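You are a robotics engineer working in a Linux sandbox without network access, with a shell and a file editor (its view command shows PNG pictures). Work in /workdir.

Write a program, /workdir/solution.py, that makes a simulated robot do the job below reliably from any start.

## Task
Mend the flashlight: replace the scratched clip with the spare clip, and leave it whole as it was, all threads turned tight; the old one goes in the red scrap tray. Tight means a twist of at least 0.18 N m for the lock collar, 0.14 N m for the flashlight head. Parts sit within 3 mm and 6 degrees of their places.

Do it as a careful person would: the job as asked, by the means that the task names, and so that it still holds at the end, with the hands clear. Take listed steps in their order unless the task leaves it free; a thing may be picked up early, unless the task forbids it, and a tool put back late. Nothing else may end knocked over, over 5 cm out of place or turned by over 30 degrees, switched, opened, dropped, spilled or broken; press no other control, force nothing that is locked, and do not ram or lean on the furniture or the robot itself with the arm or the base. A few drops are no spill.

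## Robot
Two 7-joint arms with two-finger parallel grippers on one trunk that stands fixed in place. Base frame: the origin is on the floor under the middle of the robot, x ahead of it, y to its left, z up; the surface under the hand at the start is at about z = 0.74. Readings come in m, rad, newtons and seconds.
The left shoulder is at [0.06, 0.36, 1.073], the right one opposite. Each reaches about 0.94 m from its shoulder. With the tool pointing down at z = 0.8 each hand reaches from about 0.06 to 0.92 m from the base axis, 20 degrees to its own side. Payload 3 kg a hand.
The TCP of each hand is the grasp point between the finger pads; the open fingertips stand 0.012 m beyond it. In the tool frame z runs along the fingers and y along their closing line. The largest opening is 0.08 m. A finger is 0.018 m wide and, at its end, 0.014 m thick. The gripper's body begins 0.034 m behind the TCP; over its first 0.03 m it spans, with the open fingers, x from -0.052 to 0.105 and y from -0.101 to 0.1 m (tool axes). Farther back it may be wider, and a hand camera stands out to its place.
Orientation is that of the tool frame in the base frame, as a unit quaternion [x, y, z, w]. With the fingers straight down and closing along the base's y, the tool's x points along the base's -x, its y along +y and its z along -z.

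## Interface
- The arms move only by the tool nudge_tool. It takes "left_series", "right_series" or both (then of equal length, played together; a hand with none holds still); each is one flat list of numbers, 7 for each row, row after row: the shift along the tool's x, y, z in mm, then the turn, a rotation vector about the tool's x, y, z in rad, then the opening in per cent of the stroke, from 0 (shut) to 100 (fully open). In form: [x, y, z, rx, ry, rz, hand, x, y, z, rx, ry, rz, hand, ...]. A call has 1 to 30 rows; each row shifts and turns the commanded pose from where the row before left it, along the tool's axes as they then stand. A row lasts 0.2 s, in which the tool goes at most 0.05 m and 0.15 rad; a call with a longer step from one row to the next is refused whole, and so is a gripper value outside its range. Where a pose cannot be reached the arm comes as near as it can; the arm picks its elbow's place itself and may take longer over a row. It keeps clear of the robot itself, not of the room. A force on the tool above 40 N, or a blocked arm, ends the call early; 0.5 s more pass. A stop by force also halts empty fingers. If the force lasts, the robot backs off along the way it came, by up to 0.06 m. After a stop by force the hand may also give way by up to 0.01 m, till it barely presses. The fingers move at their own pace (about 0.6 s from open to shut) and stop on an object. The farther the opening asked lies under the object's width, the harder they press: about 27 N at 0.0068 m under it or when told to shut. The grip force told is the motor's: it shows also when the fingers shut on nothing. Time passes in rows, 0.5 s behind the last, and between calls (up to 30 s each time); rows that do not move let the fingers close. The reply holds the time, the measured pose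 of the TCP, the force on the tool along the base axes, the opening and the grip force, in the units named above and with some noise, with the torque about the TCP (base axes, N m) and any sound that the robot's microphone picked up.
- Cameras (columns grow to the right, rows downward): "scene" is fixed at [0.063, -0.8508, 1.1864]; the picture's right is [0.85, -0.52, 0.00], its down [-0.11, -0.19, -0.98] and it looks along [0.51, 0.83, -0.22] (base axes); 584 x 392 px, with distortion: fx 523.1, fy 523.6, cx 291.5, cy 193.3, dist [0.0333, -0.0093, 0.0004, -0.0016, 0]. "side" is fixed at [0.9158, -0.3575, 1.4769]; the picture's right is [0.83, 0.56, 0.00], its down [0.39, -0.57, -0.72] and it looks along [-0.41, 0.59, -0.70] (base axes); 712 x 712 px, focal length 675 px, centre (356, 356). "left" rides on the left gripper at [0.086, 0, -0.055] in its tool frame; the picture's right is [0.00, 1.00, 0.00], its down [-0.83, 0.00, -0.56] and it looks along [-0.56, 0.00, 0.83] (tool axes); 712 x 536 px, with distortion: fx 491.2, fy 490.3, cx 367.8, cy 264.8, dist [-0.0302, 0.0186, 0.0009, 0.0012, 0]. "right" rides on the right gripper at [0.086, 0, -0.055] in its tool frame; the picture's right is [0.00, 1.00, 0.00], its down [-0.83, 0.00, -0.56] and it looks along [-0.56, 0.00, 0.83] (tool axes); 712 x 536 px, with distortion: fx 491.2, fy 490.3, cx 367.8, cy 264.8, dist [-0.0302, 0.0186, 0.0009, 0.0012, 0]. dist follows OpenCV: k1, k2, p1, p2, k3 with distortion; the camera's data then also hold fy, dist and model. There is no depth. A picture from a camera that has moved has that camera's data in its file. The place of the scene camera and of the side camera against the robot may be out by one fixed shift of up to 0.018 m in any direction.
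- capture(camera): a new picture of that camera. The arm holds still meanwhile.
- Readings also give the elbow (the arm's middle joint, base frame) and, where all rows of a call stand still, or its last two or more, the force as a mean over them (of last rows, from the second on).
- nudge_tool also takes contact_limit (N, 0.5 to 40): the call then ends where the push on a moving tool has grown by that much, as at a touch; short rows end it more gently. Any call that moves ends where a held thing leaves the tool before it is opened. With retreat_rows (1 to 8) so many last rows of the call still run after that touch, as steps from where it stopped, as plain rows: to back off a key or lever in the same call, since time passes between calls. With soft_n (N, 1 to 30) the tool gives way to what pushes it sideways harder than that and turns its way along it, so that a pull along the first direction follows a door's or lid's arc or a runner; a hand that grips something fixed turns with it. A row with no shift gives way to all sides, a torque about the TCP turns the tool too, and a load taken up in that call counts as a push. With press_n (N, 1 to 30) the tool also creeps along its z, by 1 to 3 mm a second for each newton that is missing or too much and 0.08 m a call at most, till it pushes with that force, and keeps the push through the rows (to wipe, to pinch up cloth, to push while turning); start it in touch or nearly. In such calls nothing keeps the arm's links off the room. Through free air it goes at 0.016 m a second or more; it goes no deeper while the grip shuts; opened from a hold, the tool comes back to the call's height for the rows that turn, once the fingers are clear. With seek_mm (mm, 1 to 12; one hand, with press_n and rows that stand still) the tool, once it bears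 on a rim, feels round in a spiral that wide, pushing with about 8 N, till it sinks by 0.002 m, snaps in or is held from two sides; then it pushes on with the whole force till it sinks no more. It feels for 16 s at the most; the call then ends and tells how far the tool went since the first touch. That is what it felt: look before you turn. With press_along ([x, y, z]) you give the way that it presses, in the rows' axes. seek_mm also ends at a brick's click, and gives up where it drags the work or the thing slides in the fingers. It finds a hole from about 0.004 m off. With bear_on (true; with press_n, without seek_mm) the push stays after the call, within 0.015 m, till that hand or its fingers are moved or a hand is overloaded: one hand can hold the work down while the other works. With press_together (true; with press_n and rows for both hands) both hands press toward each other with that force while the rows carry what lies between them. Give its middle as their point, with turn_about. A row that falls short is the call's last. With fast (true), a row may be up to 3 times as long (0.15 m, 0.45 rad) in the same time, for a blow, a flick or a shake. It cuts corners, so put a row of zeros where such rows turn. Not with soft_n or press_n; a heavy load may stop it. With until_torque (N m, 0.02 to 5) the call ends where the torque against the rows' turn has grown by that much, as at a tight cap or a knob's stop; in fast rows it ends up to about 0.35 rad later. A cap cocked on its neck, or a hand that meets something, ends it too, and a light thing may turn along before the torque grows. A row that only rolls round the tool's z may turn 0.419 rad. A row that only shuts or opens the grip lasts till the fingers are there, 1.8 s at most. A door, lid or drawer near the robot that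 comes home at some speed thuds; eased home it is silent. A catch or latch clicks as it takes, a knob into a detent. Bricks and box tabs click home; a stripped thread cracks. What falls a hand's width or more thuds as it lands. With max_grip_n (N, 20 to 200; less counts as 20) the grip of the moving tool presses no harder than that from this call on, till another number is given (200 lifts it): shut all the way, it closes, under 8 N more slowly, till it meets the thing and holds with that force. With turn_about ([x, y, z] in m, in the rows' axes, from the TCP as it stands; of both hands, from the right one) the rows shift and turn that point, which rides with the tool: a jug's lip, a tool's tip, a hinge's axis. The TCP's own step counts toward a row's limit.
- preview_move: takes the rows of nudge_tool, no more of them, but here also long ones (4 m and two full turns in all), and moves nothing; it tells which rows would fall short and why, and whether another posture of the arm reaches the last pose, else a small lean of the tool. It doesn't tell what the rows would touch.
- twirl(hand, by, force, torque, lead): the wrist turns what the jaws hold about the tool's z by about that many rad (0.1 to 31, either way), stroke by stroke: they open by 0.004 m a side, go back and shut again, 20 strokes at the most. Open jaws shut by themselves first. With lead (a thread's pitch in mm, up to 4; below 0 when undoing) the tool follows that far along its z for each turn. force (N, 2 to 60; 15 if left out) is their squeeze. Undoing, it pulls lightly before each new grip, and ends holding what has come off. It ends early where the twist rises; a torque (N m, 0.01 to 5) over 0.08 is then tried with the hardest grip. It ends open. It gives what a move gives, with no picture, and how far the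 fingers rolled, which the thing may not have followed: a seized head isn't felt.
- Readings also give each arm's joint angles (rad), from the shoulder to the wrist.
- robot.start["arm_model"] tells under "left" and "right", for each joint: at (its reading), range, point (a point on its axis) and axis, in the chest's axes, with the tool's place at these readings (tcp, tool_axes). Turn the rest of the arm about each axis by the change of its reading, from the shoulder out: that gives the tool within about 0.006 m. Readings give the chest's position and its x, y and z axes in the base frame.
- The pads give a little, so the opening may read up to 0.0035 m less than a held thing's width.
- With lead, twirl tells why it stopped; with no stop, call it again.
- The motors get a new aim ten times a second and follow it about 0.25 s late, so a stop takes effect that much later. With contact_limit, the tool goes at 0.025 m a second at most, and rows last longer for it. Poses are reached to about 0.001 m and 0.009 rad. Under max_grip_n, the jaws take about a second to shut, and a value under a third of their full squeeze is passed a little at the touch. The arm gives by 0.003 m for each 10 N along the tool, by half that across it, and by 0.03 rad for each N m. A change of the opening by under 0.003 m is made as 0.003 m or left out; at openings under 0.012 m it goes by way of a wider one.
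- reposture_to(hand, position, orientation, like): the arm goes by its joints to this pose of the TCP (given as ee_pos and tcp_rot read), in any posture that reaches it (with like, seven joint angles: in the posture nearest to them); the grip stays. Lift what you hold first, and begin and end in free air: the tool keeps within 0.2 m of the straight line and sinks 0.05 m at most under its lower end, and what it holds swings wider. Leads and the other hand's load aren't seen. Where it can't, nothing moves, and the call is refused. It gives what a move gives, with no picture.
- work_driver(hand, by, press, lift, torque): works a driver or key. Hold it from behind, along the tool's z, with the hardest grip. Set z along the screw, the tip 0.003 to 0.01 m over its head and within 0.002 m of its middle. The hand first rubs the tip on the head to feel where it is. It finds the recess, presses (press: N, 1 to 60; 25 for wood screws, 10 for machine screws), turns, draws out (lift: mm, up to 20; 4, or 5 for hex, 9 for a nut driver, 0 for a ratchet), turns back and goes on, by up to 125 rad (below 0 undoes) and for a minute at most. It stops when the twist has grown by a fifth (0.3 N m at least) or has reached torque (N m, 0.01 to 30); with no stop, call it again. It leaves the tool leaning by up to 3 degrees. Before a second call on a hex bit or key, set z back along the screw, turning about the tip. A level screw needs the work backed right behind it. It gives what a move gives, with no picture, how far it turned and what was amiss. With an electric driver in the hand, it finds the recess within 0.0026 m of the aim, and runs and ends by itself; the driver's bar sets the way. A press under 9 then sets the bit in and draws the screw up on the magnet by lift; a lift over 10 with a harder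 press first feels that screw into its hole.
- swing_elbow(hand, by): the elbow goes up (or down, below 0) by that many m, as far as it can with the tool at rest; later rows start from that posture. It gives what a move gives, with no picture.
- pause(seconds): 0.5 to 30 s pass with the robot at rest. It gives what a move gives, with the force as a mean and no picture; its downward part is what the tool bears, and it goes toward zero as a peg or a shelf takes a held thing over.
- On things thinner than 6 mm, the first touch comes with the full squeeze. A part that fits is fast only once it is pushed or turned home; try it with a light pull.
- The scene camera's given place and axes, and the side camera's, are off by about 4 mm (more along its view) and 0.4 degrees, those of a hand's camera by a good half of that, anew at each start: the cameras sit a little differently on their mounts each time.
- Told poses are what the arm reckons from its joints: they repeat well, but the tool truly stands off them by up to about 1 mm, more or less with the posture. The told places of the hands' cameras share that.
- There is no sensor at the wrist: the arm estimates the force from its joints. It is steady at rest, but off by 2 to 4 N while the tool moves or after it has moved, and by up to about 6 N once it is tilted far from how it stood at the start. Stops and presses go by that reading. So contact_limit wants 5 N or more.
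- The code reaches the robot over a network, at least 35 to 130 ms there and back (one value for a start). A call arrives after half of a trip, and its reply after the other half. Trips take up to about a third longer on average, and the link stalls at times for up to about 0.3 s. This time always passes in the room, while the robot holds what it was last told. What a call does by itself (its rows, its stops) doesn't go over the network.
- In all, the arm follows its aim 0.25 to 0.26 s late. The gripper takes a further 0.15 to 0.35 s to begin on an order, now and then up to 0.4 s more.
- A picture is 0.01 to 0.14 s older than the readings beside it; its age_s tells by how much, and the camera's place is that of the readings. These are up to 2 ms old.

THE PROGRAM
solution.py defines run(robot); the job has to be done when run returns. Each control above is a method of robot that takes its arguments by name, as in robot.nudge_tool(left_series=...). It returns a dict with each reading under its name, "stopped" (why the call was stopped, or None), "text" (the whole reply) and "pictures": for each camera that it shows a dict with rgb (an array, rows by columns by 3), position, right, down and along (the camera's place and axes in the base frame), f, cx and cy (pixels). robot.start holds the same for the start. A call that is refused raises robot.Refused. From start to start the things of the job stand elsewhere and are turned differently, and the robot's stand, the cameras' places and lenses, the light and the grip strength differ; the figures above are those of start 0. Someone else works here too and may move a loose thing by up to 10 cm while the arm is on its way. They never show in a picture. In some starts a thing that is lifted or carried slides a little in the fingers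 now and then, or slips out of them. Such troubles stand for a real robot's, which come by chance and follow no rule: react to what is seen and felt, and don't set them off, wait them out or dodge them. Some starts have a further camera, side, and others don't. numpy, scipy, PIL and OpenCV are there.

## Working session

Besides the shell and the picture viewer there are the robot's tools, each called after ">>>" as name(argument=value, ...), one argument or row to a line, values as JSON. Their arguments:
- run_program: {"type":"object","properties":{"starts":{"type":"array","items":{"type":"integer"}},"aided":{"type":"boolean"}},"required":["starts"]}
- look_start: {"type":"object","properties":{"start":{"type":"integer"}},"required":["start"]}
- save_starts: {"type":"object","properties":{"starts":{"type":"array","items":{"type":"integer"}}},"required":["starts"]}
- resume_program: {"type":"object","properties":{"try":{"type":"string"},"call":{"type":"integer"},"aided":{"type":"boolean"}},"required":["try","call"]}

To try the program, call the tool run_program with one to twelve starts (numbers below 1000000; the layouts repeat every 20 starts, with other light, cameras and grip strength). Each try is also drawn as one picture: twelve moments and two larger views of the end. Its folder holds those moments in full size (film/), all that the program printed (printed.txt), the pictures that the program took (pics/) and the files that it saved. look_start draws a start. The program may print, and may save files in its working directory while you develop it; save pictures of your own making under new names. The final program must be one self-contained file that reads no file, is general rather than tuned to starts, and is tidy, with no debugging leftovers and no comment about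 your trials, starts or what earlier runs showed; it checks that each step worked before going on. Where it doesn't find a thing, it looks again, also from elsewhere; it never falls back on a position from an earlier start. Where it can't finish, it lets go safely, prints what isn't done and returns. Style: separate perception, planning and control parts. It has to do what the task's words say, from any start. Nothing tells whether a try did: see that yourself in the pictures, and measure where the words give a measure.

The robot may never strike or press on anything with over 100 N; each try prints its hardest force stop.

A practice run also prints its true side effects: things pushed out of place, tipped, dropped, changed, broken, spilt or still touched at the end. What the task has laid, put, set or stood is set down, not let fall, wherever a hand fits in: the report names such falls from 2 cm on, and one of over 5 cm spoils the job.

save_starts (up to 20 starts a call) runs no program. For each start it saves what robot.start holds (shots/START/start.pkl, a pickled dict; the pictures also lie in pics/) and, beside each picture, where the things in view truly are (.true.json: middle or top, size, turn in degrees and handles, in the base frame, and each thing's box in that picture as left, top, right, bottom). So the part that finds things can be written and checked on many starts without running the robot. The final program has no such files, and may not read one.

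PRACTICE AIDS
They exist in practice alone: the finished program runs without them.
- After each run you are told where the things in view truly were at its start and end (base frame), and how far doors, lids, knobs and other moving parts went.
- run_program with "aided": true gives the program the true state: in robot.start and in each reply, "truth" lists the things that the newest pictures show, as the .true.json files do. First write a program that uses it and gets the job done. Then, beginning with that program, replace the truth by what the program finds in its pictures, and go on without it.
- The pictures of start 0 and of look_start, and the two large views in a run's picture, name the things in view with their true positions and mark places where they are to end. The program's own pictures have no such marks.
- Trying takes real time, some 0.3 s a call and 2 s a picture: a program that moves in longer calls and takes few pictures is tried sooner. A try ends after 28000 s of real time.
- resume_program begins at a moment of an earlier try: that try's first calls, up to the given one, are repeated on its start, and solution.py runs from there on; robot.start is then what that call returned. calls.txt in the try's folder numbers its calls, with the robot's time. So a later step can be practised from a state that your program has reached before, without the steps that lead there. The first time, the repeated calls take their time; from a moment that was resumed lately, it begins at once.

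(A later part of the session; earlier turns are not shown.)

```bash
cd /workdir; wc -l src/*.py; ls tools; ls runs | tail -30
```

```text
  128 src/10_geometry.py
  137 src/20_models.py
  208 src/30_view.py
  239 src/40_things.py
  214 src/45_scene.py
  280 src/50_plan.py
   97 src/60_arm.py
  545 src/70_job.py
 1848 total
base.py
build.sh
colours.py
crop.py
dbg.py
drop.py
e.py
e1.py
e2.py
e3.py
e4.py
ed.py
lib.py
mont.py
summ.py
t1.py
t10.py
t11.py
t12.py
t13.py
t14.py
t15.py
t16.py
t17.py
t18.py
t19.py
t2.py
t20.py
t21.py
t22.py
t23.py
t24.py
t25.py
t3.py
t4.py
t5.py
t6.py
t7.py
t8.py
t9.py
truth.py
021_start12
021_start13
021_start14
021_start15
021_start17
021_start2
021_start6
021_start7
021_start8
021_start9
022_start1
022_start10
022_start13
022_start16
022_start18
022_start19
022_start3
022_start6
023_start21
023_start22
023_start23
023_start24
023_start25
023_start26
023_start27
023_start28
023_start29
023_start30
023_start31
023_start32
```

```bash
cd /workdir; cat src/70_job.py
```

```text
# ======================================================================================
# Control: the job
# ======================================================================================

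MOST_TROUBLES = 8
MOST_ACTIONS = 24
STROKE_ROLLS = (-2.4, 0.74)
TIGHT_TWIST = 0.3
LEAST_TWIST = 0.22
NECK_AIMS = ((0, 0), (0.0012, 0), (-0.0012, 0), (0, 0.001), (0, -0.001))
FIRST_STATIONS = ((0, 0.57, 0.04), (0, 0.57, 0.35), (1, 0.57, -0.3), (1, 0.38, -0.1), (0, 0.38, 0.25))
SURVEY_STATIONS = ((-0.09, -0.03, 0), (-0.07, -0.2, 0), (-0.07, 0.12, 0), (-0.2, -0.03, 0),
                   (0, -0.16, 60), (0, 0.1, -60))


class Job:
    """Carries the parts about, checking each step and trying it again where it failed."""

    def __init__(self, robot):
        self.scene = Scene()
        self.arms = [Arm(robot, "left"), Arm(robot, "right")]
        self.arm = self.held = self.grasp = None

    # ---- Moving and looking ----

    def travel(self, target):
        if self.scene.fixture is None:
            waypoints = [raised(self.arm.tool, max(1.05 - self.arm.tool[2, 3], 0)), target]
        else:
            points = hand_points(self.arm.gap, self.held, self.grasp)
            waypoints = route(self.arm, target, points, surroundings(self.scene))
        self.arm.go(*waypoints, speed=0.12 if self.held else 0.2)

    def stand_aside(self):
        self.travel(tool_pose((0.4, 0.42 * self.arm.handedness, 1.12)))

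    def use(self, arm):
        if arm is not self.arm:
            self.stand_aside()
            self.arm = arm
        if self.scene.fixture is not None and not arm.calibrated:
            self.calibrate()

    def look(self):
        view = self.arm.look()
        if self.held:
            self.held.where = view.tool @ inverse(self.grasp)
        return view

    def look_down_on(self, point, yaw, height=0.055, lean=0.0):
        tool = tool_pose(point + height * UP, yaw, lean)
        self.travel(viewpoint(self.arm, tool, point, surroundings(self.scene)))
        return self.look()

    def look_round(self, rise=0.0):
        """Pictures of the flashlight from four sides."""
        summit = self.scene.summit()
        return [self.look_down_on(summit, yaw_for_roll(self.arm, summit, roll), height + rise)
                for roll, height in ((1.2, 0.07), (0, 0.035), (-1.2, 0.07), (-2.4, 0.035))]

    def overviews(self):
        """Pictures of the bench from high up, from one place after another."""
        for x, y, yaw in SURVEY_STATIONS:
            point = np.r_[self.scene.axis + (x, y), BENCH]
            yield self.look_down_on(point, np.radians(yaw), 0.375, -0.25)

    def find_flashlight(self):
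        self.arm = self.arms[1]
        for index, x, y in FIRST_STATIONS:
            self.use(self.arms[index])
            self.travel(tool_pose((x, y, 1.12), 0, -0.25))
            view = self.look()
            fixture = find_fixture(view)
            if fixture is not None:
                self.scene.fixture = fixture
                self.scene.set_axis(fixture[:, 3])
                self.scene.update(view)
                self.arms.sort(key=lambda arm: distance(arm.shoulder, fixture[:3, 3]))
                self.use(self.arms[0])
                return
        raise Trouble("the flashlight was not found")

    def calibrate(self):
        """Look at the flashlight from all round, to learn how the camera sits on the hand."""
        arm, scene = self.arm, self.scene
        for rise in (0.0, 0.02, 0.04):
            views = self.look_round(rise)
            crown, crown_pose = scene.crown()
            change, fixture, crown_pose, support = calibrate(views, scene.fixture, crown, crown_pose)
            if support > 0.65:
                arm.mount = arm.mount @ change
                for view in views:
                    view.camera = view.camera @ change
                scene.fixture = fixture
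                scene.set_axis(crown_pose[:, 3])
                arm.calibrated = any(other.calibrated for other in self.arms)
                if not arm.calibrated and scene.measure_whole(views):
                    scene.note_homes()
                    arm.calibrated = True
                if arm.calibrated:
                    return
        raise Trouble("the flashlight could not be measured")

    def survey(self, *wanted):
        """Look over the bench from high up, from further places until all that is wanted is seen."""
        missing = set(wanted)
        for view in self.overviews():
            missing -= set(self.scene.update(view))
            if not missing:
                return
        for part in missing - {TRAY}:
            self.lose(part)
        raise Trouble("the tray is not seen")

    def lose(self, part):
        part.place = "lost"
        raise Trouble(f"the {part.name} is not seen where it should be")

    def inspect(self, part, yaw):
        """Measure a part from close by, where it is believed to be."""
        scene = self.scene
        if part.place == "flashlight":
            if not scene.measure_seated(self.look_down_on(scene.summit(), yaw), part):
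                self.lose(part)
            return
        summit = apply(part.where, part.body.points)[:, 2].max()
        for turn in (0, 0, 0.9, 0, -1.8, 0):
            view = self.look_down_on(np.array([*part.where[:2, 3], summit]), yaw + turn)
            if not scene.find_part(view, part):
                self.lose(part)
            if part.place != "peg" or scene.measure_leg(view):
                return
            yaw = part_yaw(part.where)
        raise Trouble("the leg of the spare clip is not seen")

    def look_closely(self, part, point):
        """Whether a lost part lies near a point; seen from two sides, where the barrel is not in the way."""
        reachable = [arm for arm in (self.arm, *self.arms) if distance(arm.shoulder[:2], point[:2]) < 0.86]
        if not reachable:
            return False
        self.use(reachable[0])
        roll = wrist_roll(self.arm, tool_pose(point, heading(self.scene.axis - point[:2])))
        yaws = [yaw_for_roll(self.arm, point, np.clip(roll, -2.2, 0.6) + turn) for turn in (-0.75, 0.75)]
        return self.scene.find_fallen([self.look_down_on(point, yaw, 0.075) for yaw in yaws], part, point)

    def search(self, part):
        """Find a lost part: on the barrel, on the peg, or wherever the bench shows something like it."""
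        scene = self.scene
        neck = np.r_[scene.axis, NECK_TOP]
        if scene.find_on_barrel(self.look_down_on(neck, part.home_yaw, 0.08), part):
            return
        tried = []
        for view in self.overviews():
            scene.update(view)
            if part is scene.spare and scene.find_on_peg(view):
                part.place = "peg"
                return
            for point in [*scene.suspects(view, part)[:3], neck]:
                if all(distance(point, other) > 0.015 for other in tried):
                    tried.append(point)
                    if self.look_closely(part, point):
                        return
        raise Trouble(f"the {part.name} is nowhere to be seen")

    # ---- Taking ----

    def holds(self, part):
        return abs(self.arm.gap - part.width) < 0.004

    def close_on(self, part, grasp, **options):
        """Come down round a part and shut the fingers on it; returns the grasp as it turned out."""
        arm, target = self.arm, part.where @ grasp
        arm.opening = part.width + 2 * FINGER_ROOM
        self.travel(raised(target, HOVER))
        if arm.lower(arm.tool[2, 3] - target[2, 3] - 0.003):
            raise Trouble(f"the fingers met something on their way to the {part.name}")
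        for rise in (0, 0.0007, 0.0014, 0.0021):
            if rise:  # the fingertips caught on the wider ring underneath
                arm.set_fingers(part.width + 2 * FINGER_ROOM)
                arm.go(raised(target, rise + 0.003))
            arm.go(raised(target, rise))
            arm.set_fingers(0, **options)
            if arm.gap < part.width + 0.0015:
                break
        if not self.holds(part):
            raise Trouble(f"the fingers did not close on the {part.name}")
        in_hand = inverse(arm.tool) @ part.where
        return inverse(shifted(in_hand, (0, -in_hand[1, 3], 0)))

    def take(self, part, goal):
        scene = self.scene
        self.survey(*([part] if part.place in ("peg", "bench") else []), *([TRAY] if goal == "tray" else []))
        if part is scene.top and part.place == "flashlight":
            return self.unscrew()
        for _ in range(3):
            others = [arm for arm in self.arms if arm is not self.arm]
            arm, grasp = plan_pick([self.arm, *others], scene, part, goal)
            self.use(arm)
            if part.place == "astray":
                break
            expected = part.where
            self.inspect(part, part_yaw(expected) if part.place == "peg" else tool_yaw(expected @ grasp))
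            if distance(part.where[:3, 3], expected[:3, 3]) < 0.01 and turn_between(part.where, expected) < 0.15:
                break
        else:
            raise Trouble(f"the {part.name} keeps changing its place")
        grasp = self.close_on(part, grasp, max_grip_n=200)
        if part.place == "flashlight" and not self.comes_off(part):
            part.tips += 0.0005
            raise Trouble(f"the barrel rises with the {part.name}")
        clear = {"flashlight": NECK_TOP, "peg": PEG_SEAT + 0.007}.get(part.place, part.where[2, 3]) + 0.012
        self.held, self.grasp, part.place = part, grasp, "hand"
        arm.lift(clear - (arm.tool @ inverse(grasp))[2, 3])

    def comes_off(self, part):
        """Lift a part a little; if the loose barrel rises with it, set both down again."""
        before = self.look()
        self.arm.lift(0.008, speed=0.02)
        free = self.scene.barrel_stayed(before, self.look(), part)
        if not free:
            self.arm.lift(-0.008, speed=0.02)
        return free

    # ---- Putting ----

    def check_load(self):
        """Make sure that the part is still held, and see how it now sits in the fingers."""
        part = self.held
        if not self.holds(part):
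            raise Trouble(f"the {part.name} slipped out")
        view = self.look()
        grasp, support = fit_grasp(view, part.details, self.grasp)
        if support > GOOD_FIT:
            self.grasp = grasp
            part.where = view.tool @ inverse(grasp)
        return view

    def set_down(self, where, short):
        """Lower the held part toward its place; tells whether it got there, or no more than short above."""
        arm, part, target = self.arm, self.held, where @ self.grasp
        touched = arm.lower(arm.tool[2, 3] - target[2, 3] + 0.006, creep=0.012)
        if not self.holds(part):
            raise Trouble(f"the {part.name} slipped out")
        if not touched and tilt(where) < 0.1:
            raise Trouble(f"nothing bears the {part.name}")
        return arm.tool[2, 3] - target[2, 3] < short

    def let_go(self, place):
        arm, part = self.arm, self.held
        part.where, part.place = arm.tool @ inverse(self.grasp), place
        self.held = None
        arm.set_fingers(arm.gap + 2 * FINGER_ROOM)
        arm.lift(HOVER, speed=0.08)

    def choose_place(self, goal, options):
        where, _ = best_place(self.arm, self.scene, self.held, self.grasp, goal, options)
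        if where is None:
            raise Trouble(f"the hand finds no way to put the {self.held.name} on the {goal}")
        return where

    def hover_over(self, where, height):
        """Carry the held part over a place; returns a picture from there, or None if the part shifted."""
        grasp = self.grasp
        self.travel(raised(where @ grasp, height))
        view = self.check_load()
        return view if turn_between(grasp, self.grasp) < 0.08 else None

    def put_on_bench(self, part):
        """A part that cannot be set down level will topple, and has to be looked for afterwards."""
        taken = []
        for _ in range(5):
            where = self.choose_place("bench", bench_places(self.scene, part, self.grasp, taken))
            view = self.hover_over(where, 0.06)
            if view is None:
                continue
            if is_bare(view, where[:2, 3], 0.028, self.scene.covers(), least_seen=0.3):
                self.travel(raised(where @ self.grasp, 0.04))
                if not self.set_down(where, short=0.006):
                    raise Trouble(f"the {part.name} met something above the bench")
                return self.let_go("bench" if tilt(where) < 0.1 else "lost")
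            taken.append(where[:2, 3])
        raise Trouble("there is no free place on the bench")

    def put_in_tray(self, part):
        scene = self.scene
        for _ in range(5):
            expected = scene.tray
            where = self.choose_place("tray", tray_places(scene, part, self.grasp))
            view = self.hover_over(where, 0.09)
            if view is None:
                continue
            if not scene.find_tray(view):
                self.survey(TRAY)
            elif distance(scene.tray[:2, 3], expected[:2, 3]) < 0.004:
                self.travel(raised(where @ self.grasp, 0.05))
                if not self.set_down(where, short=0.012):
                    raise Trouble(f"the {part.name} met something above the tray's floor")
                self.let_go("tray")
                return self.check_tray()
        raise Trouble("the tray keeps changing its place")

    def check_tray(self):
        scene = self.scene
        for view in self.overviews():
            if TRAY in scene.update(view) and lies_in_tray(view, scene.tray, scene.covers()):
                return
        self.lose(scene.old)

    def put_on_flashlight(self, part):
        arm, scene = self.arm, self.scene
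        where = self.choose_place("flashlight", flashlight_places(scene, part, self.grasp))
        hover = raised(where @ self.grasp, NECK_TOP - part.seat + 0.065)
        aside = -0.025 * np.sign(hover[:3, 1] @ (hover[:3, 3] - arm.shoulder)) * hover[:3, 1]
        self.travel(shifted(hover, aside))
        if not scene.measure_axis(self.check_load()):
            raise Trouble("the neck of the barrel is not seen")
        where[:2, 3] = scene.axis
        self.thread_on(part, self.choose_place("flashlight", [(where, 0.0)]))
        yaw = tool_yaw(arm.tool)
        self.let_go("flashlight")
        self.inspect(part, yaw)

    def thread_on(self, part, seat):
        """Lower the held part over the neck; where it catches on the rim, aim a little to the side."""
        arm, over = self.arm, raised(seat, NECK_TOP - part.seat)
        arm.go(raised(over @ self.grasp, 0.065), raised(over @ self.grasp, 0.03), speed=0.08)
        if arm.lower(0.021):
            raise Trouble(f"the {part.name} met something above the neck")
        for offset in NECK_AIMS:
            self.check_load()
            aim = shifted(over @ self.grasp, rotation_about(tool_yaw(arm.tool) * UP) @ (*offset, 0))
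            for height in (0.0055, 0.0025):
                arm.go(raised(aim, height))
            if self.set_down(raised(seat, THREAD_LENGTH if part is self.scene.top else 0), short=0.0025):
                return
            arm.lift(aim[2, 3] + 0.009 - arm.tool[2, 3])
        raise Trouble(f"the {part.name} does not go over the neck")

    # ---- The thread ----

    def grip_top(self, undo, **options):
        """Take the top with the wrist wound up for a stroke."""
        top = self.scene.top
        roll = STROKE_ROLLS[(self.arm.handedness > 0) != undo]
        yaw = yaw_for_roll(self.arm, self.scene.axis, roll)
        self.inspect(top, yaw)
        self.close_on(top, tool_pose((top.tips + FINGERTIP) * UP, yaw - part_yaw(top.where)), **options)

    def regrip(self, angle, **options):
        """Let go of the top, roll the wrist by angle and take it again."""
        arm, top = self.arm, self.scene.top
        arm.set_fingers(top.width + 2 * FINGER_ROOM)
        if arm.roll(angle):
            raise Trouble("the wrist was stopped")
        arm.set_fingers(0, **options)
        if not self.holds(top):
            raise Trouble("the fingers did not close on the top")

    def unscrew(self):
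        self.use(self.arms[0])
        arm, scene, top = self.arm, self.scene, self.scene.top
        self.grip_top(True, max_grip_n=200)
        for stroke in range(1, 17):
            if arm.roll(-np.pi, -THREAD_PITCH / 2):
                raise Trouble("the top does not turn")
            top.where = upright(scene.axis, top.seat + THREAD_LENGTH, tool_yaw(arm.tool))
            grasp = tool_pose((arm.tool[2, 3] - top.where[2, 3]) * UP)
            if stroke * THREAD_PITCH / 2 > THREAD_LENGTH * 1.1 and self.comes_off(top):
                self.held, self.grasp, top.place = top, grasp, "hand"
                arm.lift(0.012)
                return
            self.regrip(np.pi)
        raise Trouble("the top does not come off")

    def steady_twist(self):
        before = self.arm.twist
        self.arm.play([STILL])
        return (before + self.arm.twist) / 2

    def try_twist(self):
        """Creep on with the full grip, then let go: the twist that the top bore.

        The reading's zero wanders as the arm moves, so only its drop on letting go is trusted.
        """
        arm = self.arm
        slack = arm.twist
        arm.set_fingers(0, max_grip_n=200)
        for _ in range(8):
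            arm.roll(0.012)
            if arm.twist - slack > TIGHT_TWIST + 0.08:
                break
        loaded = self.steady_twist()
        arm.set_fingers(self.scene.top.width + 2 * FINGER_ROOM)
        return loaded - self.steady_twist()

    def tighten(self):
        """Tells whether the top is at the end of its thread and has borne the full twist there."""
        self.arm.set_fingers(self.scene.top.width + 2 * FINGER_ROOM)
        twists = [self.try_twist()]
        while len(twists) < 12 and np.mean(twists[-2:]) > 0.1:
            twists.append(self.try_twist())
            if len(twists) >= 3 and np.mean(twists[-3:]) > TIGHT_TWIST:
                return True
        return len(twists) == 12 and np.mean(twists[-6:]) > LEAST_TWIST

    def screw_on(self):
        self.use(self.arms[0])
        arm, top = self.arm, self.scene.top
        self.grip_top(False, max_grip_n=22)
        for _ in range(14):
            start = tool_yaw(arm.tool)
            if arm.roll(np.pi, THREAD_PITCH / 2, until_torque=0.25) and self.tighten():
                arm.lift(HOVER)
                top.where = top.seated(self.scene.axis)
                return
            self.regrip(-((start - tool_yaw(arm.tool) + 0.5) % (2 * np.pi) - 0.5), max_grip_n=22)
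        raise Trouble("the top does not get tight")

    # ---- Whole steps ----

    def arrived(self, part, goal):
        if part.place != goal or goal != "flashlight" or part is self.scene.top:
            return part.place == goal
        askew = 0 if part.is_round else abs(wrap(part_yaw(part.where) - part.home_yaw - THREAD_DRAG))
        return abs(part.where[2, 3] - part.seat) < 0.002 and askew < np.radians(2.5)

    def back_off(self):
        """After a step that failed: note a part that is gone, and rise clear."""
        arm = self.arm
        if self.held and not self.holds(self.held):
            self.held.where = arm.tool @ inverse(self.grasp)
            self.held.place, self.held = "lost", None
        if not self.held:
            arm.set_fingers(min(max(arm.gap, 0.042) + 2 * FINGER_ROOM, 0.06))
        if arm.tool[2, 3] < 1.0:
            arm.retreat()

    def put(self, part, goal):
        """Put the held part at its goal or, if this grasp does not allow that, on the bench."""
        scene = self.scene
        where, _ = best_place(self.arm, scene, part, self.grasp, goal, PLACES[goal](scene, part, self.grasp))
        if where is None or goal == "bench":
            self.put_on_bench(part)
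        elif goal == "tray":
            self.put_in_tray(part)
        else:
            self.put_on_flashlight(part)

    def move(self, part, goal):
        """Do whatever brings a part nearer to its goal, until it is there."""
        troubles, troubled = 0, False
        for _ in range(MOST_ACTIONS):
            if self.arrived(part, goal):
                return
            try:
                if part.place == "lost":
                    self.search(part)
                elif part.place != "hand":
                    self.take(part, goal)
                else:
                    if troubled:
                        self.survey()
                    self.put(part, goal)
                troubled = False
            except Trouble as trouble:
                troubles, troubled = troubles + 1, True
                if troubles == MOST_TROUBLES:
                    raise
                print(f"Trying again: {trouble}.")
                self.back_off()
                if part.place == "astray":
                    part.place = "lost"
        raise Trouble(f"the {part.name} could not be put on the {goal}")

    def misplaced(self):
        """Measure the closed flashlight; returns the parts that do not sit as they did at first."""
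        scene = self.scene
        if not any(scene.measure_whole(self.look_round(rise)) for rise in (0.0, 0.02, 0.04)):
            raise Trouble("the flashlight does not look as it should")
        parts = [part for part in (scene.spare, scene.lanyard)
                 if abs(wrap(part_yaw(part.where) - part.home_yaw)) > np.radians(4.5)]
        return parts + ([scene.top] if scene.top.where[2, 3] > scene.top.seat + 0.0015 else [])

    def close_up(self):
        """Screw the top on and check the whole; take it apart again as far down as anything is amiss."""
        scene = self.scene
        stack = [scene.spare, scene.grip, scene.lanyard, scene.top]
        for _ in range(4):
            try:
                self.screw_on()
                faulty = self.misplaced()
            except Trouble as trouble:
                print(f"Trying again: {trouble}.")
                self.back_off()
                faulty = [scene.top]
            if not faulty:
                return
            lowest = stack.index(faulty[0])
            for part in reversed(stack[min(lowest + 1, 3):]):
                self.move(part, "bench")
            for part in stack[lowest:]:
                self.move(part, "flashlight")
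        raise Trouble("the flashlight does not close as it should")

    def give_up(self):
        """Set down whatever is held, and take the hand away."""
        self.back_off()
        try:
            if self.held:
                self.put_on_bench(self.held)
            self.stand_aside()
        except Trouble:
            if self.held:
                self.arm.lower(self.arm.tool[2, 3] - BENCH)
                self.held = None
            self.back_off()

    def steps(self):
        scene = self.scene
        return [
            ("find the flashlight", self.find_flashlight),
            ("take off the top", lambda: self.move(scene.top, "bench")),
            ("take off the lanyard ring", lambda: self.move(scene.lanyard, "bench")),
            ("take off the grip ring", lambda: self.move(scene.grip, "bench")),
            ("lay the scratched clip in the tray", lambda: self.move(scene.old, "tray")),
            ("fit the spare clip", lambda: self.move(scene.spare, "flashlight")),
            ("put back the grip ring", lambda: self.move(scene.grip, "flashlight")),
            ("put back the lanyard ring", lambda: self.move(scene.lanyard, "flashlight")),
            ("put back the top", lambda: self.move(scene.top, "flashlight")),
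            ("screw the top tight", self.close_up),
            ("see that the scratched clip is still in the tray", self.check_tray),
        ]


def run(robot):
    job = Job(robot)
    steps = job.steps()
    for index, (_, step) in enumerate(steps):
        try:
            step()
        except (Trouble, robot.Refused) as trouble:
            job.give_up()
            print(f"Stopped: {trouble}. Not done: {'; '.join(name for name, _ in steps[index:])}.")
            return
    print("The flashlight is mended.")
```

```bash
cd /workdir; cat src/50_plan.py src/60_arm.py
```

```text
# ======================================================================================
# Planning
# ======================================================================================

WRIST_RANGE = (-3.55, 1.95)
FINGERTIP = 0.0123
FINGER_ROOM = 0.007
HOVER = 0.045
CARD_LEAN = np.radians(28)
MOST_LEAN = np.radians(60)
MOST_LEAN_AT_NECK = np.radians(31)


class Block:
    """A box with round upright corners, standing on its origin, that the hand keeps clear of."""

    def __init__(self, where, half_x, half_y, height, corner=0.0):
        self.into = inverse(where @ pose(height / 2 * UP))
        self.half = np.array([half_x - corner, half_y - corner, height / 2])
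        self.corner = corner

    def distance(self, points):
        beyond = np.abs(apply(self.into, points)) - self.half
        x, y, z = np.maximum(beyond, 0).T
        across = np.hypot(x, y) + np.minimum(beyond[:, :2].max(1), 0) - self.corner
        return np.min(np.hypot(np.maximum(across, 0), z) + np.minimum(np.maximum(across, beyond[:, 2]), 0))


def post(xy, radius, top):
    return Block(upright(xy, BENCH), radius, radius, top - BENCH, radius)


def obstacles(scene, without=()):
    """Blocks round all known things; without names parts, or places whose post is left out."""
    blocks = [Block(scene.fixture, 0.032, 0.032, 0.026), Block(scene.fixture, 0.012, 0.054, 0.008)]
    if "flashlight" not in without:
        blocks += [post(scene.axis, 0.02, BENCH + 0.105), post(scene.axis, 0.013, NECK_TOP)]
        blocks += [post(scene.axis, 0.022, part.seat + part.height) for part in scene.stack()]
    if scene.peg is not None:
        blocks.append(Block(scene.peg, 0.03, 0.03, 0.01))
        if "peg" not in without:
            blocks.append(post(scene.peg[:, 3], 0.02, PEG_SEAT + 0.007))
    if scene.tray is not None:
        for side in (-1, 1):
            blocks += [Block(scene.tray @ pose((0.059 * side, 0, 0)), 0.008, 0.045, 0.025),
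                       Block(scene.tray @ pose((0, 0.049 * side, 0)), 0.055, 0.008, 0.025)]
    if scene.card is not None:
        leaning = scene.card @ pose(rotation=rotation_about((0, CARD_LEAN, 0))) @ pose((0.05, 0, 0))
        blocks.append(Block(leaning, 0.05, 0.45, 0.31))
    for part in scene.parts:
        if part.place in ("bench", "tray", "astray") and part not in without:
            points = apply(part.where, part.body.points)
            middle = (points.min(0) + points.max(0)) / 2
            blocks.append(post(middle, np.linalg.norm((points - middle)[:, :2], axis=1).max(), points[:, 2].max()))
    return blocks


def surroundings(scene):
    """All that a travelling hand keeps clear of, the bench included."""
    return obstacles(scene) + [Block(upright(scene.axis, BENCH - 0.1), 1.0, 1.0, 0.1)]


HAND_BODY = np.vstack([
    box(np.linspace(-52, 105, 12), np.linspace(-101, 101, 15), [-34]),
    box([-52, 105], np.linspace(-101, 101, 15), [-49, -64, -80]),
    box([-60], np.linspace(-45, 45, 7), np.linspace(-95, -260, 10)),
])


def hand_points(gap, load=None, grasp=None):
    """Points on the outside of the hand, and of what it holds, in the tool frame."""
    half = gap / 2 / MM
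    points = [HAND_BODY]
    for z, outside in ((FINGERTIP / MM, 14), (5, 16), (-2, 17), (-9, 18), (-17, 21), (-25, 25)):
        points.append(box([-9, -3, 3, 9], np.outer((-1, 1), (half, half + 7, half + outside)).ravel(), [z]))
    if load is not None:
        points.append(apply(inverse(grasp), load.body.points[::7]))
    return np.vstack(points)


def clearance(tool, points, blocks):
    placed = apply(tool, points)
    return min(block.distance(placed) for block in blocks)


def wrist_roll(arm, tool):
    """About what the arm's last joint reads at this pose of the tool."""
    middle = np.mean(WRIST_RANGE)
    return middle + wrap(arm.handedness * (tool_yaw(tool) - heading(tool[:3, 3] - arm.shoulder)) - middle)


def yaw_for_roll(arm, xy, roll):
    return heading(np.subtract(xy[:2], arm.shoulder[:2])) + arm.handedness * roll


def stretch(arm, tool):
    """Distance from the shoulder to the middle of the wrist."""
    flange = tool[:3, 3] - 0.207 * tool[:3, 2] - arm.shoulder
    axial = flange @ tool[:3, 2]
    return np.hypot(axial, np.linalg.norm(flange - axial * tool[:3, 2]) - 0.088)


def viewpoint(arm, tool, point, blocks):
    """A pose to look at a point from, swung toward the shoulder and raised as far as is needed."""
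    axis = np.r_[direction(heading(point - arm.shoulder) - np.pi / 2), 0]
    for _ in range(60):
        if stretch(arm, tool) > 0.69:
            tool = swung(tool, point, 0.02 * axis)
        elif clearance(tool, hand_points(arm.gap), blocks) < 0.016:
            tool = raised(tool, 0.005)
        else:
            return tool
    raise Trouble("the hand finds no place to look from")


def clears_bench(tool, points):
    """Whether the hand keeps off the bench; its fingertips may just touch."""
    return (lean_of(tool) < MOST_LEAN and apply(tool, HAND_BODY)[:, 2].min() > BENCH + 0.004
            and apply(tool, points)[:, 2].min() > BENCH - 0.002)


def effort(arm, tool, points, blocks):
    """0 for a pose that is easy and roomy, more near any limit, infinite beyond one."""
    if not clears_bench(tool, points):
        return np.inf
    if any(distance(tool[:2, 3], missed[:2, 3]) < 0.03 and turn_between(tool, missed) < 0.15
           for missed in arm.missed):
        return np.inf
    reach = max(stretch(arm, tool), stretch(arm, raised(tool, 0.08)))
    slant = ramp(lean_of(tool), 0.45, MOST_LEAN)
    roll = wrist_roll(arm, tool)
    spare_roll = min(roll - WRIST_RANGE[0], WRIST_RANGE[1] - roll) - 0.25 * slant
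    if reach > 0.711 or spare_roll < 0.12:
        return np.inf
    room = clearance(tool, points, blocks)
    if room < 0.001:
        return np.inf
    return (4 * ramp(reach, 0.685, 0.711) ** 2 + 2 * ramp(spare_roll, 0.5, 0.1)
            + 5 * ramp(room, 0.02, 0) ** 2 + 2 * slant)


def path_between(arm, start, end, step, turn):
    """Poses along a straight line; the tool rolls the way round that the wrist allows."""
    normal = np.cross(start[:3, 2], end[:3, 2])
    lean = normal / np.sinc(np.arctan2(np.linalg.norm(normal), start[:3, 2] @ end[:3, 2]) / np.pi)
    roll = arm.handedness * (wrist_roll(arm, start) - wrist_roll(arm, end))
    roll += wrap(heading(end[:3, 0] @ rotation_about(lean) @ start[:3, :3]) - roll)
    shift = end[:3, 3] - start[:3, 3]
    rows = max(np.linalg.norm(shift) / step, np.hypot(roll, np.linalg.norm(lean)) / turn)
    return [moved(start, share * np.r_[shift, lean]) @ upright((0, 0), 0, share * roll)
            for share in spaced(0, rows + 1e-9, 1) / (rows + 1e-9)]


def route(arm, end, points, blocks):
    """Waypoints that take the hand to a pose over whatever stands in the way."""
    start = arm.tool
    for height in np.arange(min(start[2, 3], end[2, 3]), 1.15, 0.01):
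        first, last = (raised(tool, max(height - tool[2, 3], 0)) for tool in (start, end))
        path = [first] + path_between(arm, first, last, 0.015, 0.15)
        if all(clearance(tool, points, blocks) > 0.014 for tool in path):
            return [first, last, end]
    raise Trouble("there is no free way for the hand")


def holding_angles(part):
    """Headings and leans of the hand, in a part's frame, that can hold it; each with how little it is liked."""
    yaws = np.radians(range(0, 360, 15) if part.is_round else part.yaws)
    if tilt(part.where) > 0.2:
        if tilt(part.where) < np.pi - 0.2:
            yaws = heading(part.where[2, :3]) + np.array([0, np.pi])
        return [(yaw, lean, 0.0) for yaw in yaws for lean in np.radians(range(-180, 180, 5))]
    leans = [(lean, 0.05 * abs(lean - part.leans[0])) for lean in part.leans]
    if part.place in ("bench", "astray"):
        leans += [(lean, 4.0) for lean in (20, -20, -35)]
    return [(yaw, np.radians(lean), dislike + (0 if part.is_round else 0.15 * rank))
            for rank, yaw in enumerate(yaws) for lean, dislike in leans]


def grasps(part):
    """Poses of the tool in a part's frame that can hold it, with dislikes."""
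    for yaw, lean, dislike in holding_angles(part):
        height = part.tips + FINGERTIP * np.cos(lean) + 0.009 * abs(np.sin(lean))
        grasp = tool_pose((*(-0.004 * np.sin(lean) * direction(yaw)), height), yaw, lean)
        if apply(inverse(grasp), part.body.points)[:, 2].min() > -0.03:
            yield grasp, dislike


def set_downs(part, grasp, level):
    """Poses over the origin in which a held part can be let go on a level surface, with dislikes.

    The hand leans to bring the part as near as it can to the way it should lie.
    """
    wanted = part.rests[0][0][2]
    up = wanted @ grasp[:3, :3]
    points = hand_points(part.width + 2 * FINGER_ROOM)
    options = []
    for lean in spaced(0, np.arctan2(-up[0], -up[2]), 0.09):
        where = resting(part.body, (tool_pose((0, 0, 0), 0, lean) @ inverse(grasp))[:3, :3], level)
        if clears_bench(where @ grasp, points):
            options.append((where, 16 * np.arccos(min(where[2, :3] @ wanted, 1)) ** 2))
    return sorted(options, key=lambda option: option[1])[:6]


def best_place(arm, scene, part, grasp, goal, options, least=np.inf):
    """Of (pose, dislike) options for a held part, the pose that suits the arm best, and its cost."""
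    points = hand_points(part.width + 2 * FINGER_ROOM, part, grasp)
    blocks = obstacles(scene, (part, goal))
    best = None
    for where, dislike in sorted(options, key=lambda option: option[1]):
        if dislike < least:
            cost = dislike + effort(arm, where @ grasp, points, blocks)
            if cost < least:
                best, least = where, cost
    return best, np.inf if best is None else least


def tray_places(scene, part, grasp):
    spots = [(0, 0, 0), (0.012, 0, 0), (-0.012, 0, 0), (0, 0.008, 0), (0, -0.008, 0), (0, 0, 0.015)]
    return [(shifted(rest, (scene.tray @ pose(spot))[:3, 3] - BENCH * UP),
             dislike + 20 * np.hypot(*spot[:2]) + 500 * spot[2])
            for lying, dislike in set_downs(part, grasp, TRAY_FLOOR) for rest in turned(lying, 24) for spot in spots]


def flashlight_places(scene, part, grasp):
    seat = part.seated(scene.axis)
    if lean_of(grasp) > MOST_LEAN_AT_NECK:
        return []
    if part is scene.top:
        return [(seat @ spin, 0.0) for spin in turned(np.eye(4), 24)]
    return [(moved(seat, (0, 0, 0, 0, 0, THREAD_DRAG)), 0.0)]


def bench_places(scene, part, grasp, taken=()):
    """Free places on the bench, away from everything that the hand still has to get at."""
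    others = [other.where[:2, 3] for other in scene.parts if other.place == "bench" and other is not part]
    stations = [thing[:2, 3] for thing in (scene.tray, scene.peg) if thing is not None]
    rests = [(rest, dislike) for lying, dislike in set_downs(part, grasp, BENCH) for rest in turned(lying, 18)]
    options = []
    for radius in (0.11, 0.135, 0.16):
        for angle in np.radians(range(0, 360, 15)):
            xy = scene.axis + radius * direction(angle)
            nearest = min((distance(xy, other) for other in [*others, *taken]), default=1.0)
            if nearest > 0.065 and is_bare(scene.overview, xy, 0.035):
                crowding = 6 * radius + ramp(nearest, 0.1, 0.065)
                crowding += sum(2 * ramp(distance(xy, station), 0.2, 0.1) for station in stations)
                options += [(shifted(rest, (*xy, 0)), dislike + crowding) for rest, dislike in rests]
    return options


PLACES = {"tray": tray_places, "flashlight": flashlight_places, "bench": bench_places}


def plan_pick(arms, scene, part, goal):
    """The arm and the grasp that suit both where a part lies and where it is to go.

    If no grasp takes it straight to its goal, it goes by way of the bench.
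    """
    points = hand_points(part.width + 2 * FINGER_ROOM)
    blocks = obstacles(scene, (part, part.place))
    options = []
    for grasp, dislike in grasps(part):
        tool = part.where @ grasp
        for rank, arm in enumerate(arms):
            swing = abs(wrist_roll(arm, tool) - wrist_roll(arm, arm.tool))
            options.append((1.5 * rank + dislike + 0.1 * swing + effort(arm, tool, points, blocks), arm, grasp))
    options.sort(key=lambda option: option[0])
    best, least = None, np.inf
    for stop in (goal, "bench"):
        for cost, arm, grasp in options:
            if cost >= least:
                break
            if stop == "bench":
                cost += min((dislike for _, dislike in set_downs(part, grasp, BENCH)), default=np.inf)
            else:
                cost += best_place(arm, scene, part, grasp, stop, PLACES[stop](scene, part, grasp), least - cost)[1]
            if cost < least:
                best, least = (arm, grasp), cost
        if best is not None:
            return best
    raise Trouble(f"no hand can take the {part.name}")
# ======================================================================================
# Control: one arm
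# ======================================================================================

CAMERA_MOUNT = pose((0.086, 0, -0.055), rotation_about((0, -0.5971, 0)) @ rotation_about(np.pi / 2 * UP))
FULL_OPENING = 0.08
ROW_TIME = 0.2
TOUCH = 6.0
SINKING_SPEED = 0.09
STILL = np.zeros(6)


class Arm:
    """Moves one hand and keeps its readings."""

    def __init__(self, robot, side):
        self.robot, self.side = robot, side
        self.reading = robot.start
        chest = pose(robot.start["chest position"], np.transpose(robot.start["chest axes"]))
        self.shoulder = apply(chest, robot.start["arm_model"][side]["point"][0])
        self.handedness = 1 if side == "left" else -1
        self.mount, self.calibrated = CAMERA_MOUNT, False
        self.opening = self.gap
        self.missed = []  # poses that turned out to be beyond the arm

    @property
    def tool(self):
        rotation = Rotation.from_quat(self.reading[f"{self.side}_tcp_rot"]).as_matrix()
        return pose(self.reading[f"{self.side}_ee_pos"], rotation)

    @property
    def gap(self):
        return self.reading[f"{self.side}_finger_gap"]

    @property
    def twist(self):
        """The torque on the tool about the vertical; positive against tightening."""
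        return self.reading[f"{self.side}_ft_torque"][2]

    def play(self, steps, **options):
        """Play rows of shift and turn along the tool's axes; tells why they were stopped, if so."""
        hand = np.clip(100 * self.opening / FULL_OPENING, 0, 100)
        for first in range(0, len(steps), 30):
            series = [float(value) for step in steps[first:first + 30]
                      for value in (*np.divide(step[:3], MM), *step[3:], hand)]
            self.reading = self.robot.nudge_tool(**{f"{self.side}_series": series}, **options)
            if self.reading["stopped"]:
                break
        return self.reading["stopped"]

    def follow(self, path, rests=0, **options):
        """Go from where the tool stands through a list of closely spaced poses."""
        reached, steps = self.tool, []
        for target in path:
            change = inverse(reached) @ target
            steps.append(np.r_[change[:3, 3].round(4), rotation_vector(change).round(3)])
            reached = reached @ moved(np.eye(4), steps[-1])
        return self.play(steps + [STILL] * rests, **options)

    def go(self, *waypoints, speed=0.15):
        """Move through waypoints in free air and come to rest."""
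        path = []
        for start, end in zip([self.tool, *waypoints], waypoints):
            pace = min(speed, SINKING_SPEED) if end[2, 3] < min(start[2, 3] - 0.005, 1.0) else speed
            path += path_between(self, start, end, pace * ROW_TIME, 0.13)
        stopped = self.follow(path, rests=2)
        if stopped:
            raise Trouble(f"the {self.side} arm was stopped: {stopped}")
        if distance(self.tool[:3, 3], waypoints[-1][:3, 3]) > 0.015 or turn_between(self.tool, waypoints[-1]) > 0.15:
            self.missed.append(waypoints[-1])
            raise Trouble(f"the {self.side} arm fell short of its aim")

    def lift(self, height, speed=0.05):
        self.go(raised(self.tool, height), speed=speed)

    def retreat(self):
        """Rise a little, as far as the arm gets."""
        self.follow([raised(self.tool, height) for height in spaced(0, 0.06, 0.01)], rests=2)

    def lower(self, depth, creep=0.0):
        """Go straight down, the last stretch at a creep, until something is felt; tells whether it was."""
        depths = [*spaced(0, depth - creep, 0.005), *(spaced(depth - creep, depth, 0.002) if creep else ())]
        return bool(self.follow([raised(self.tool, -step) for step in depths], contact_limit=TOUCH))

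    def roll(self, angle, advance=0.0, **options):
        """Turn about the tool's axis, clockwise from above, and advance along it."""
        path = [self.tool @ upright((0, 0), advance * turn / angle, turn) for turn in spaced(0, angle, 0.4)]
        return self.follow(path, **options)

    def set_fingers(self, opening, **options):
        self.opening = opening
        self.play([STILL], **options)

    def look(self):
        picture = self.robot.capture(camera=self.side)["pictures"][self.side]
        tool = pose(self.tool[:3, 3], told_camera(picture)[:3, :3] @ CAMERA_MOUNT[:3, :3].T)
        return View(picture, tool @ self.mount, tool, self.gap)
```

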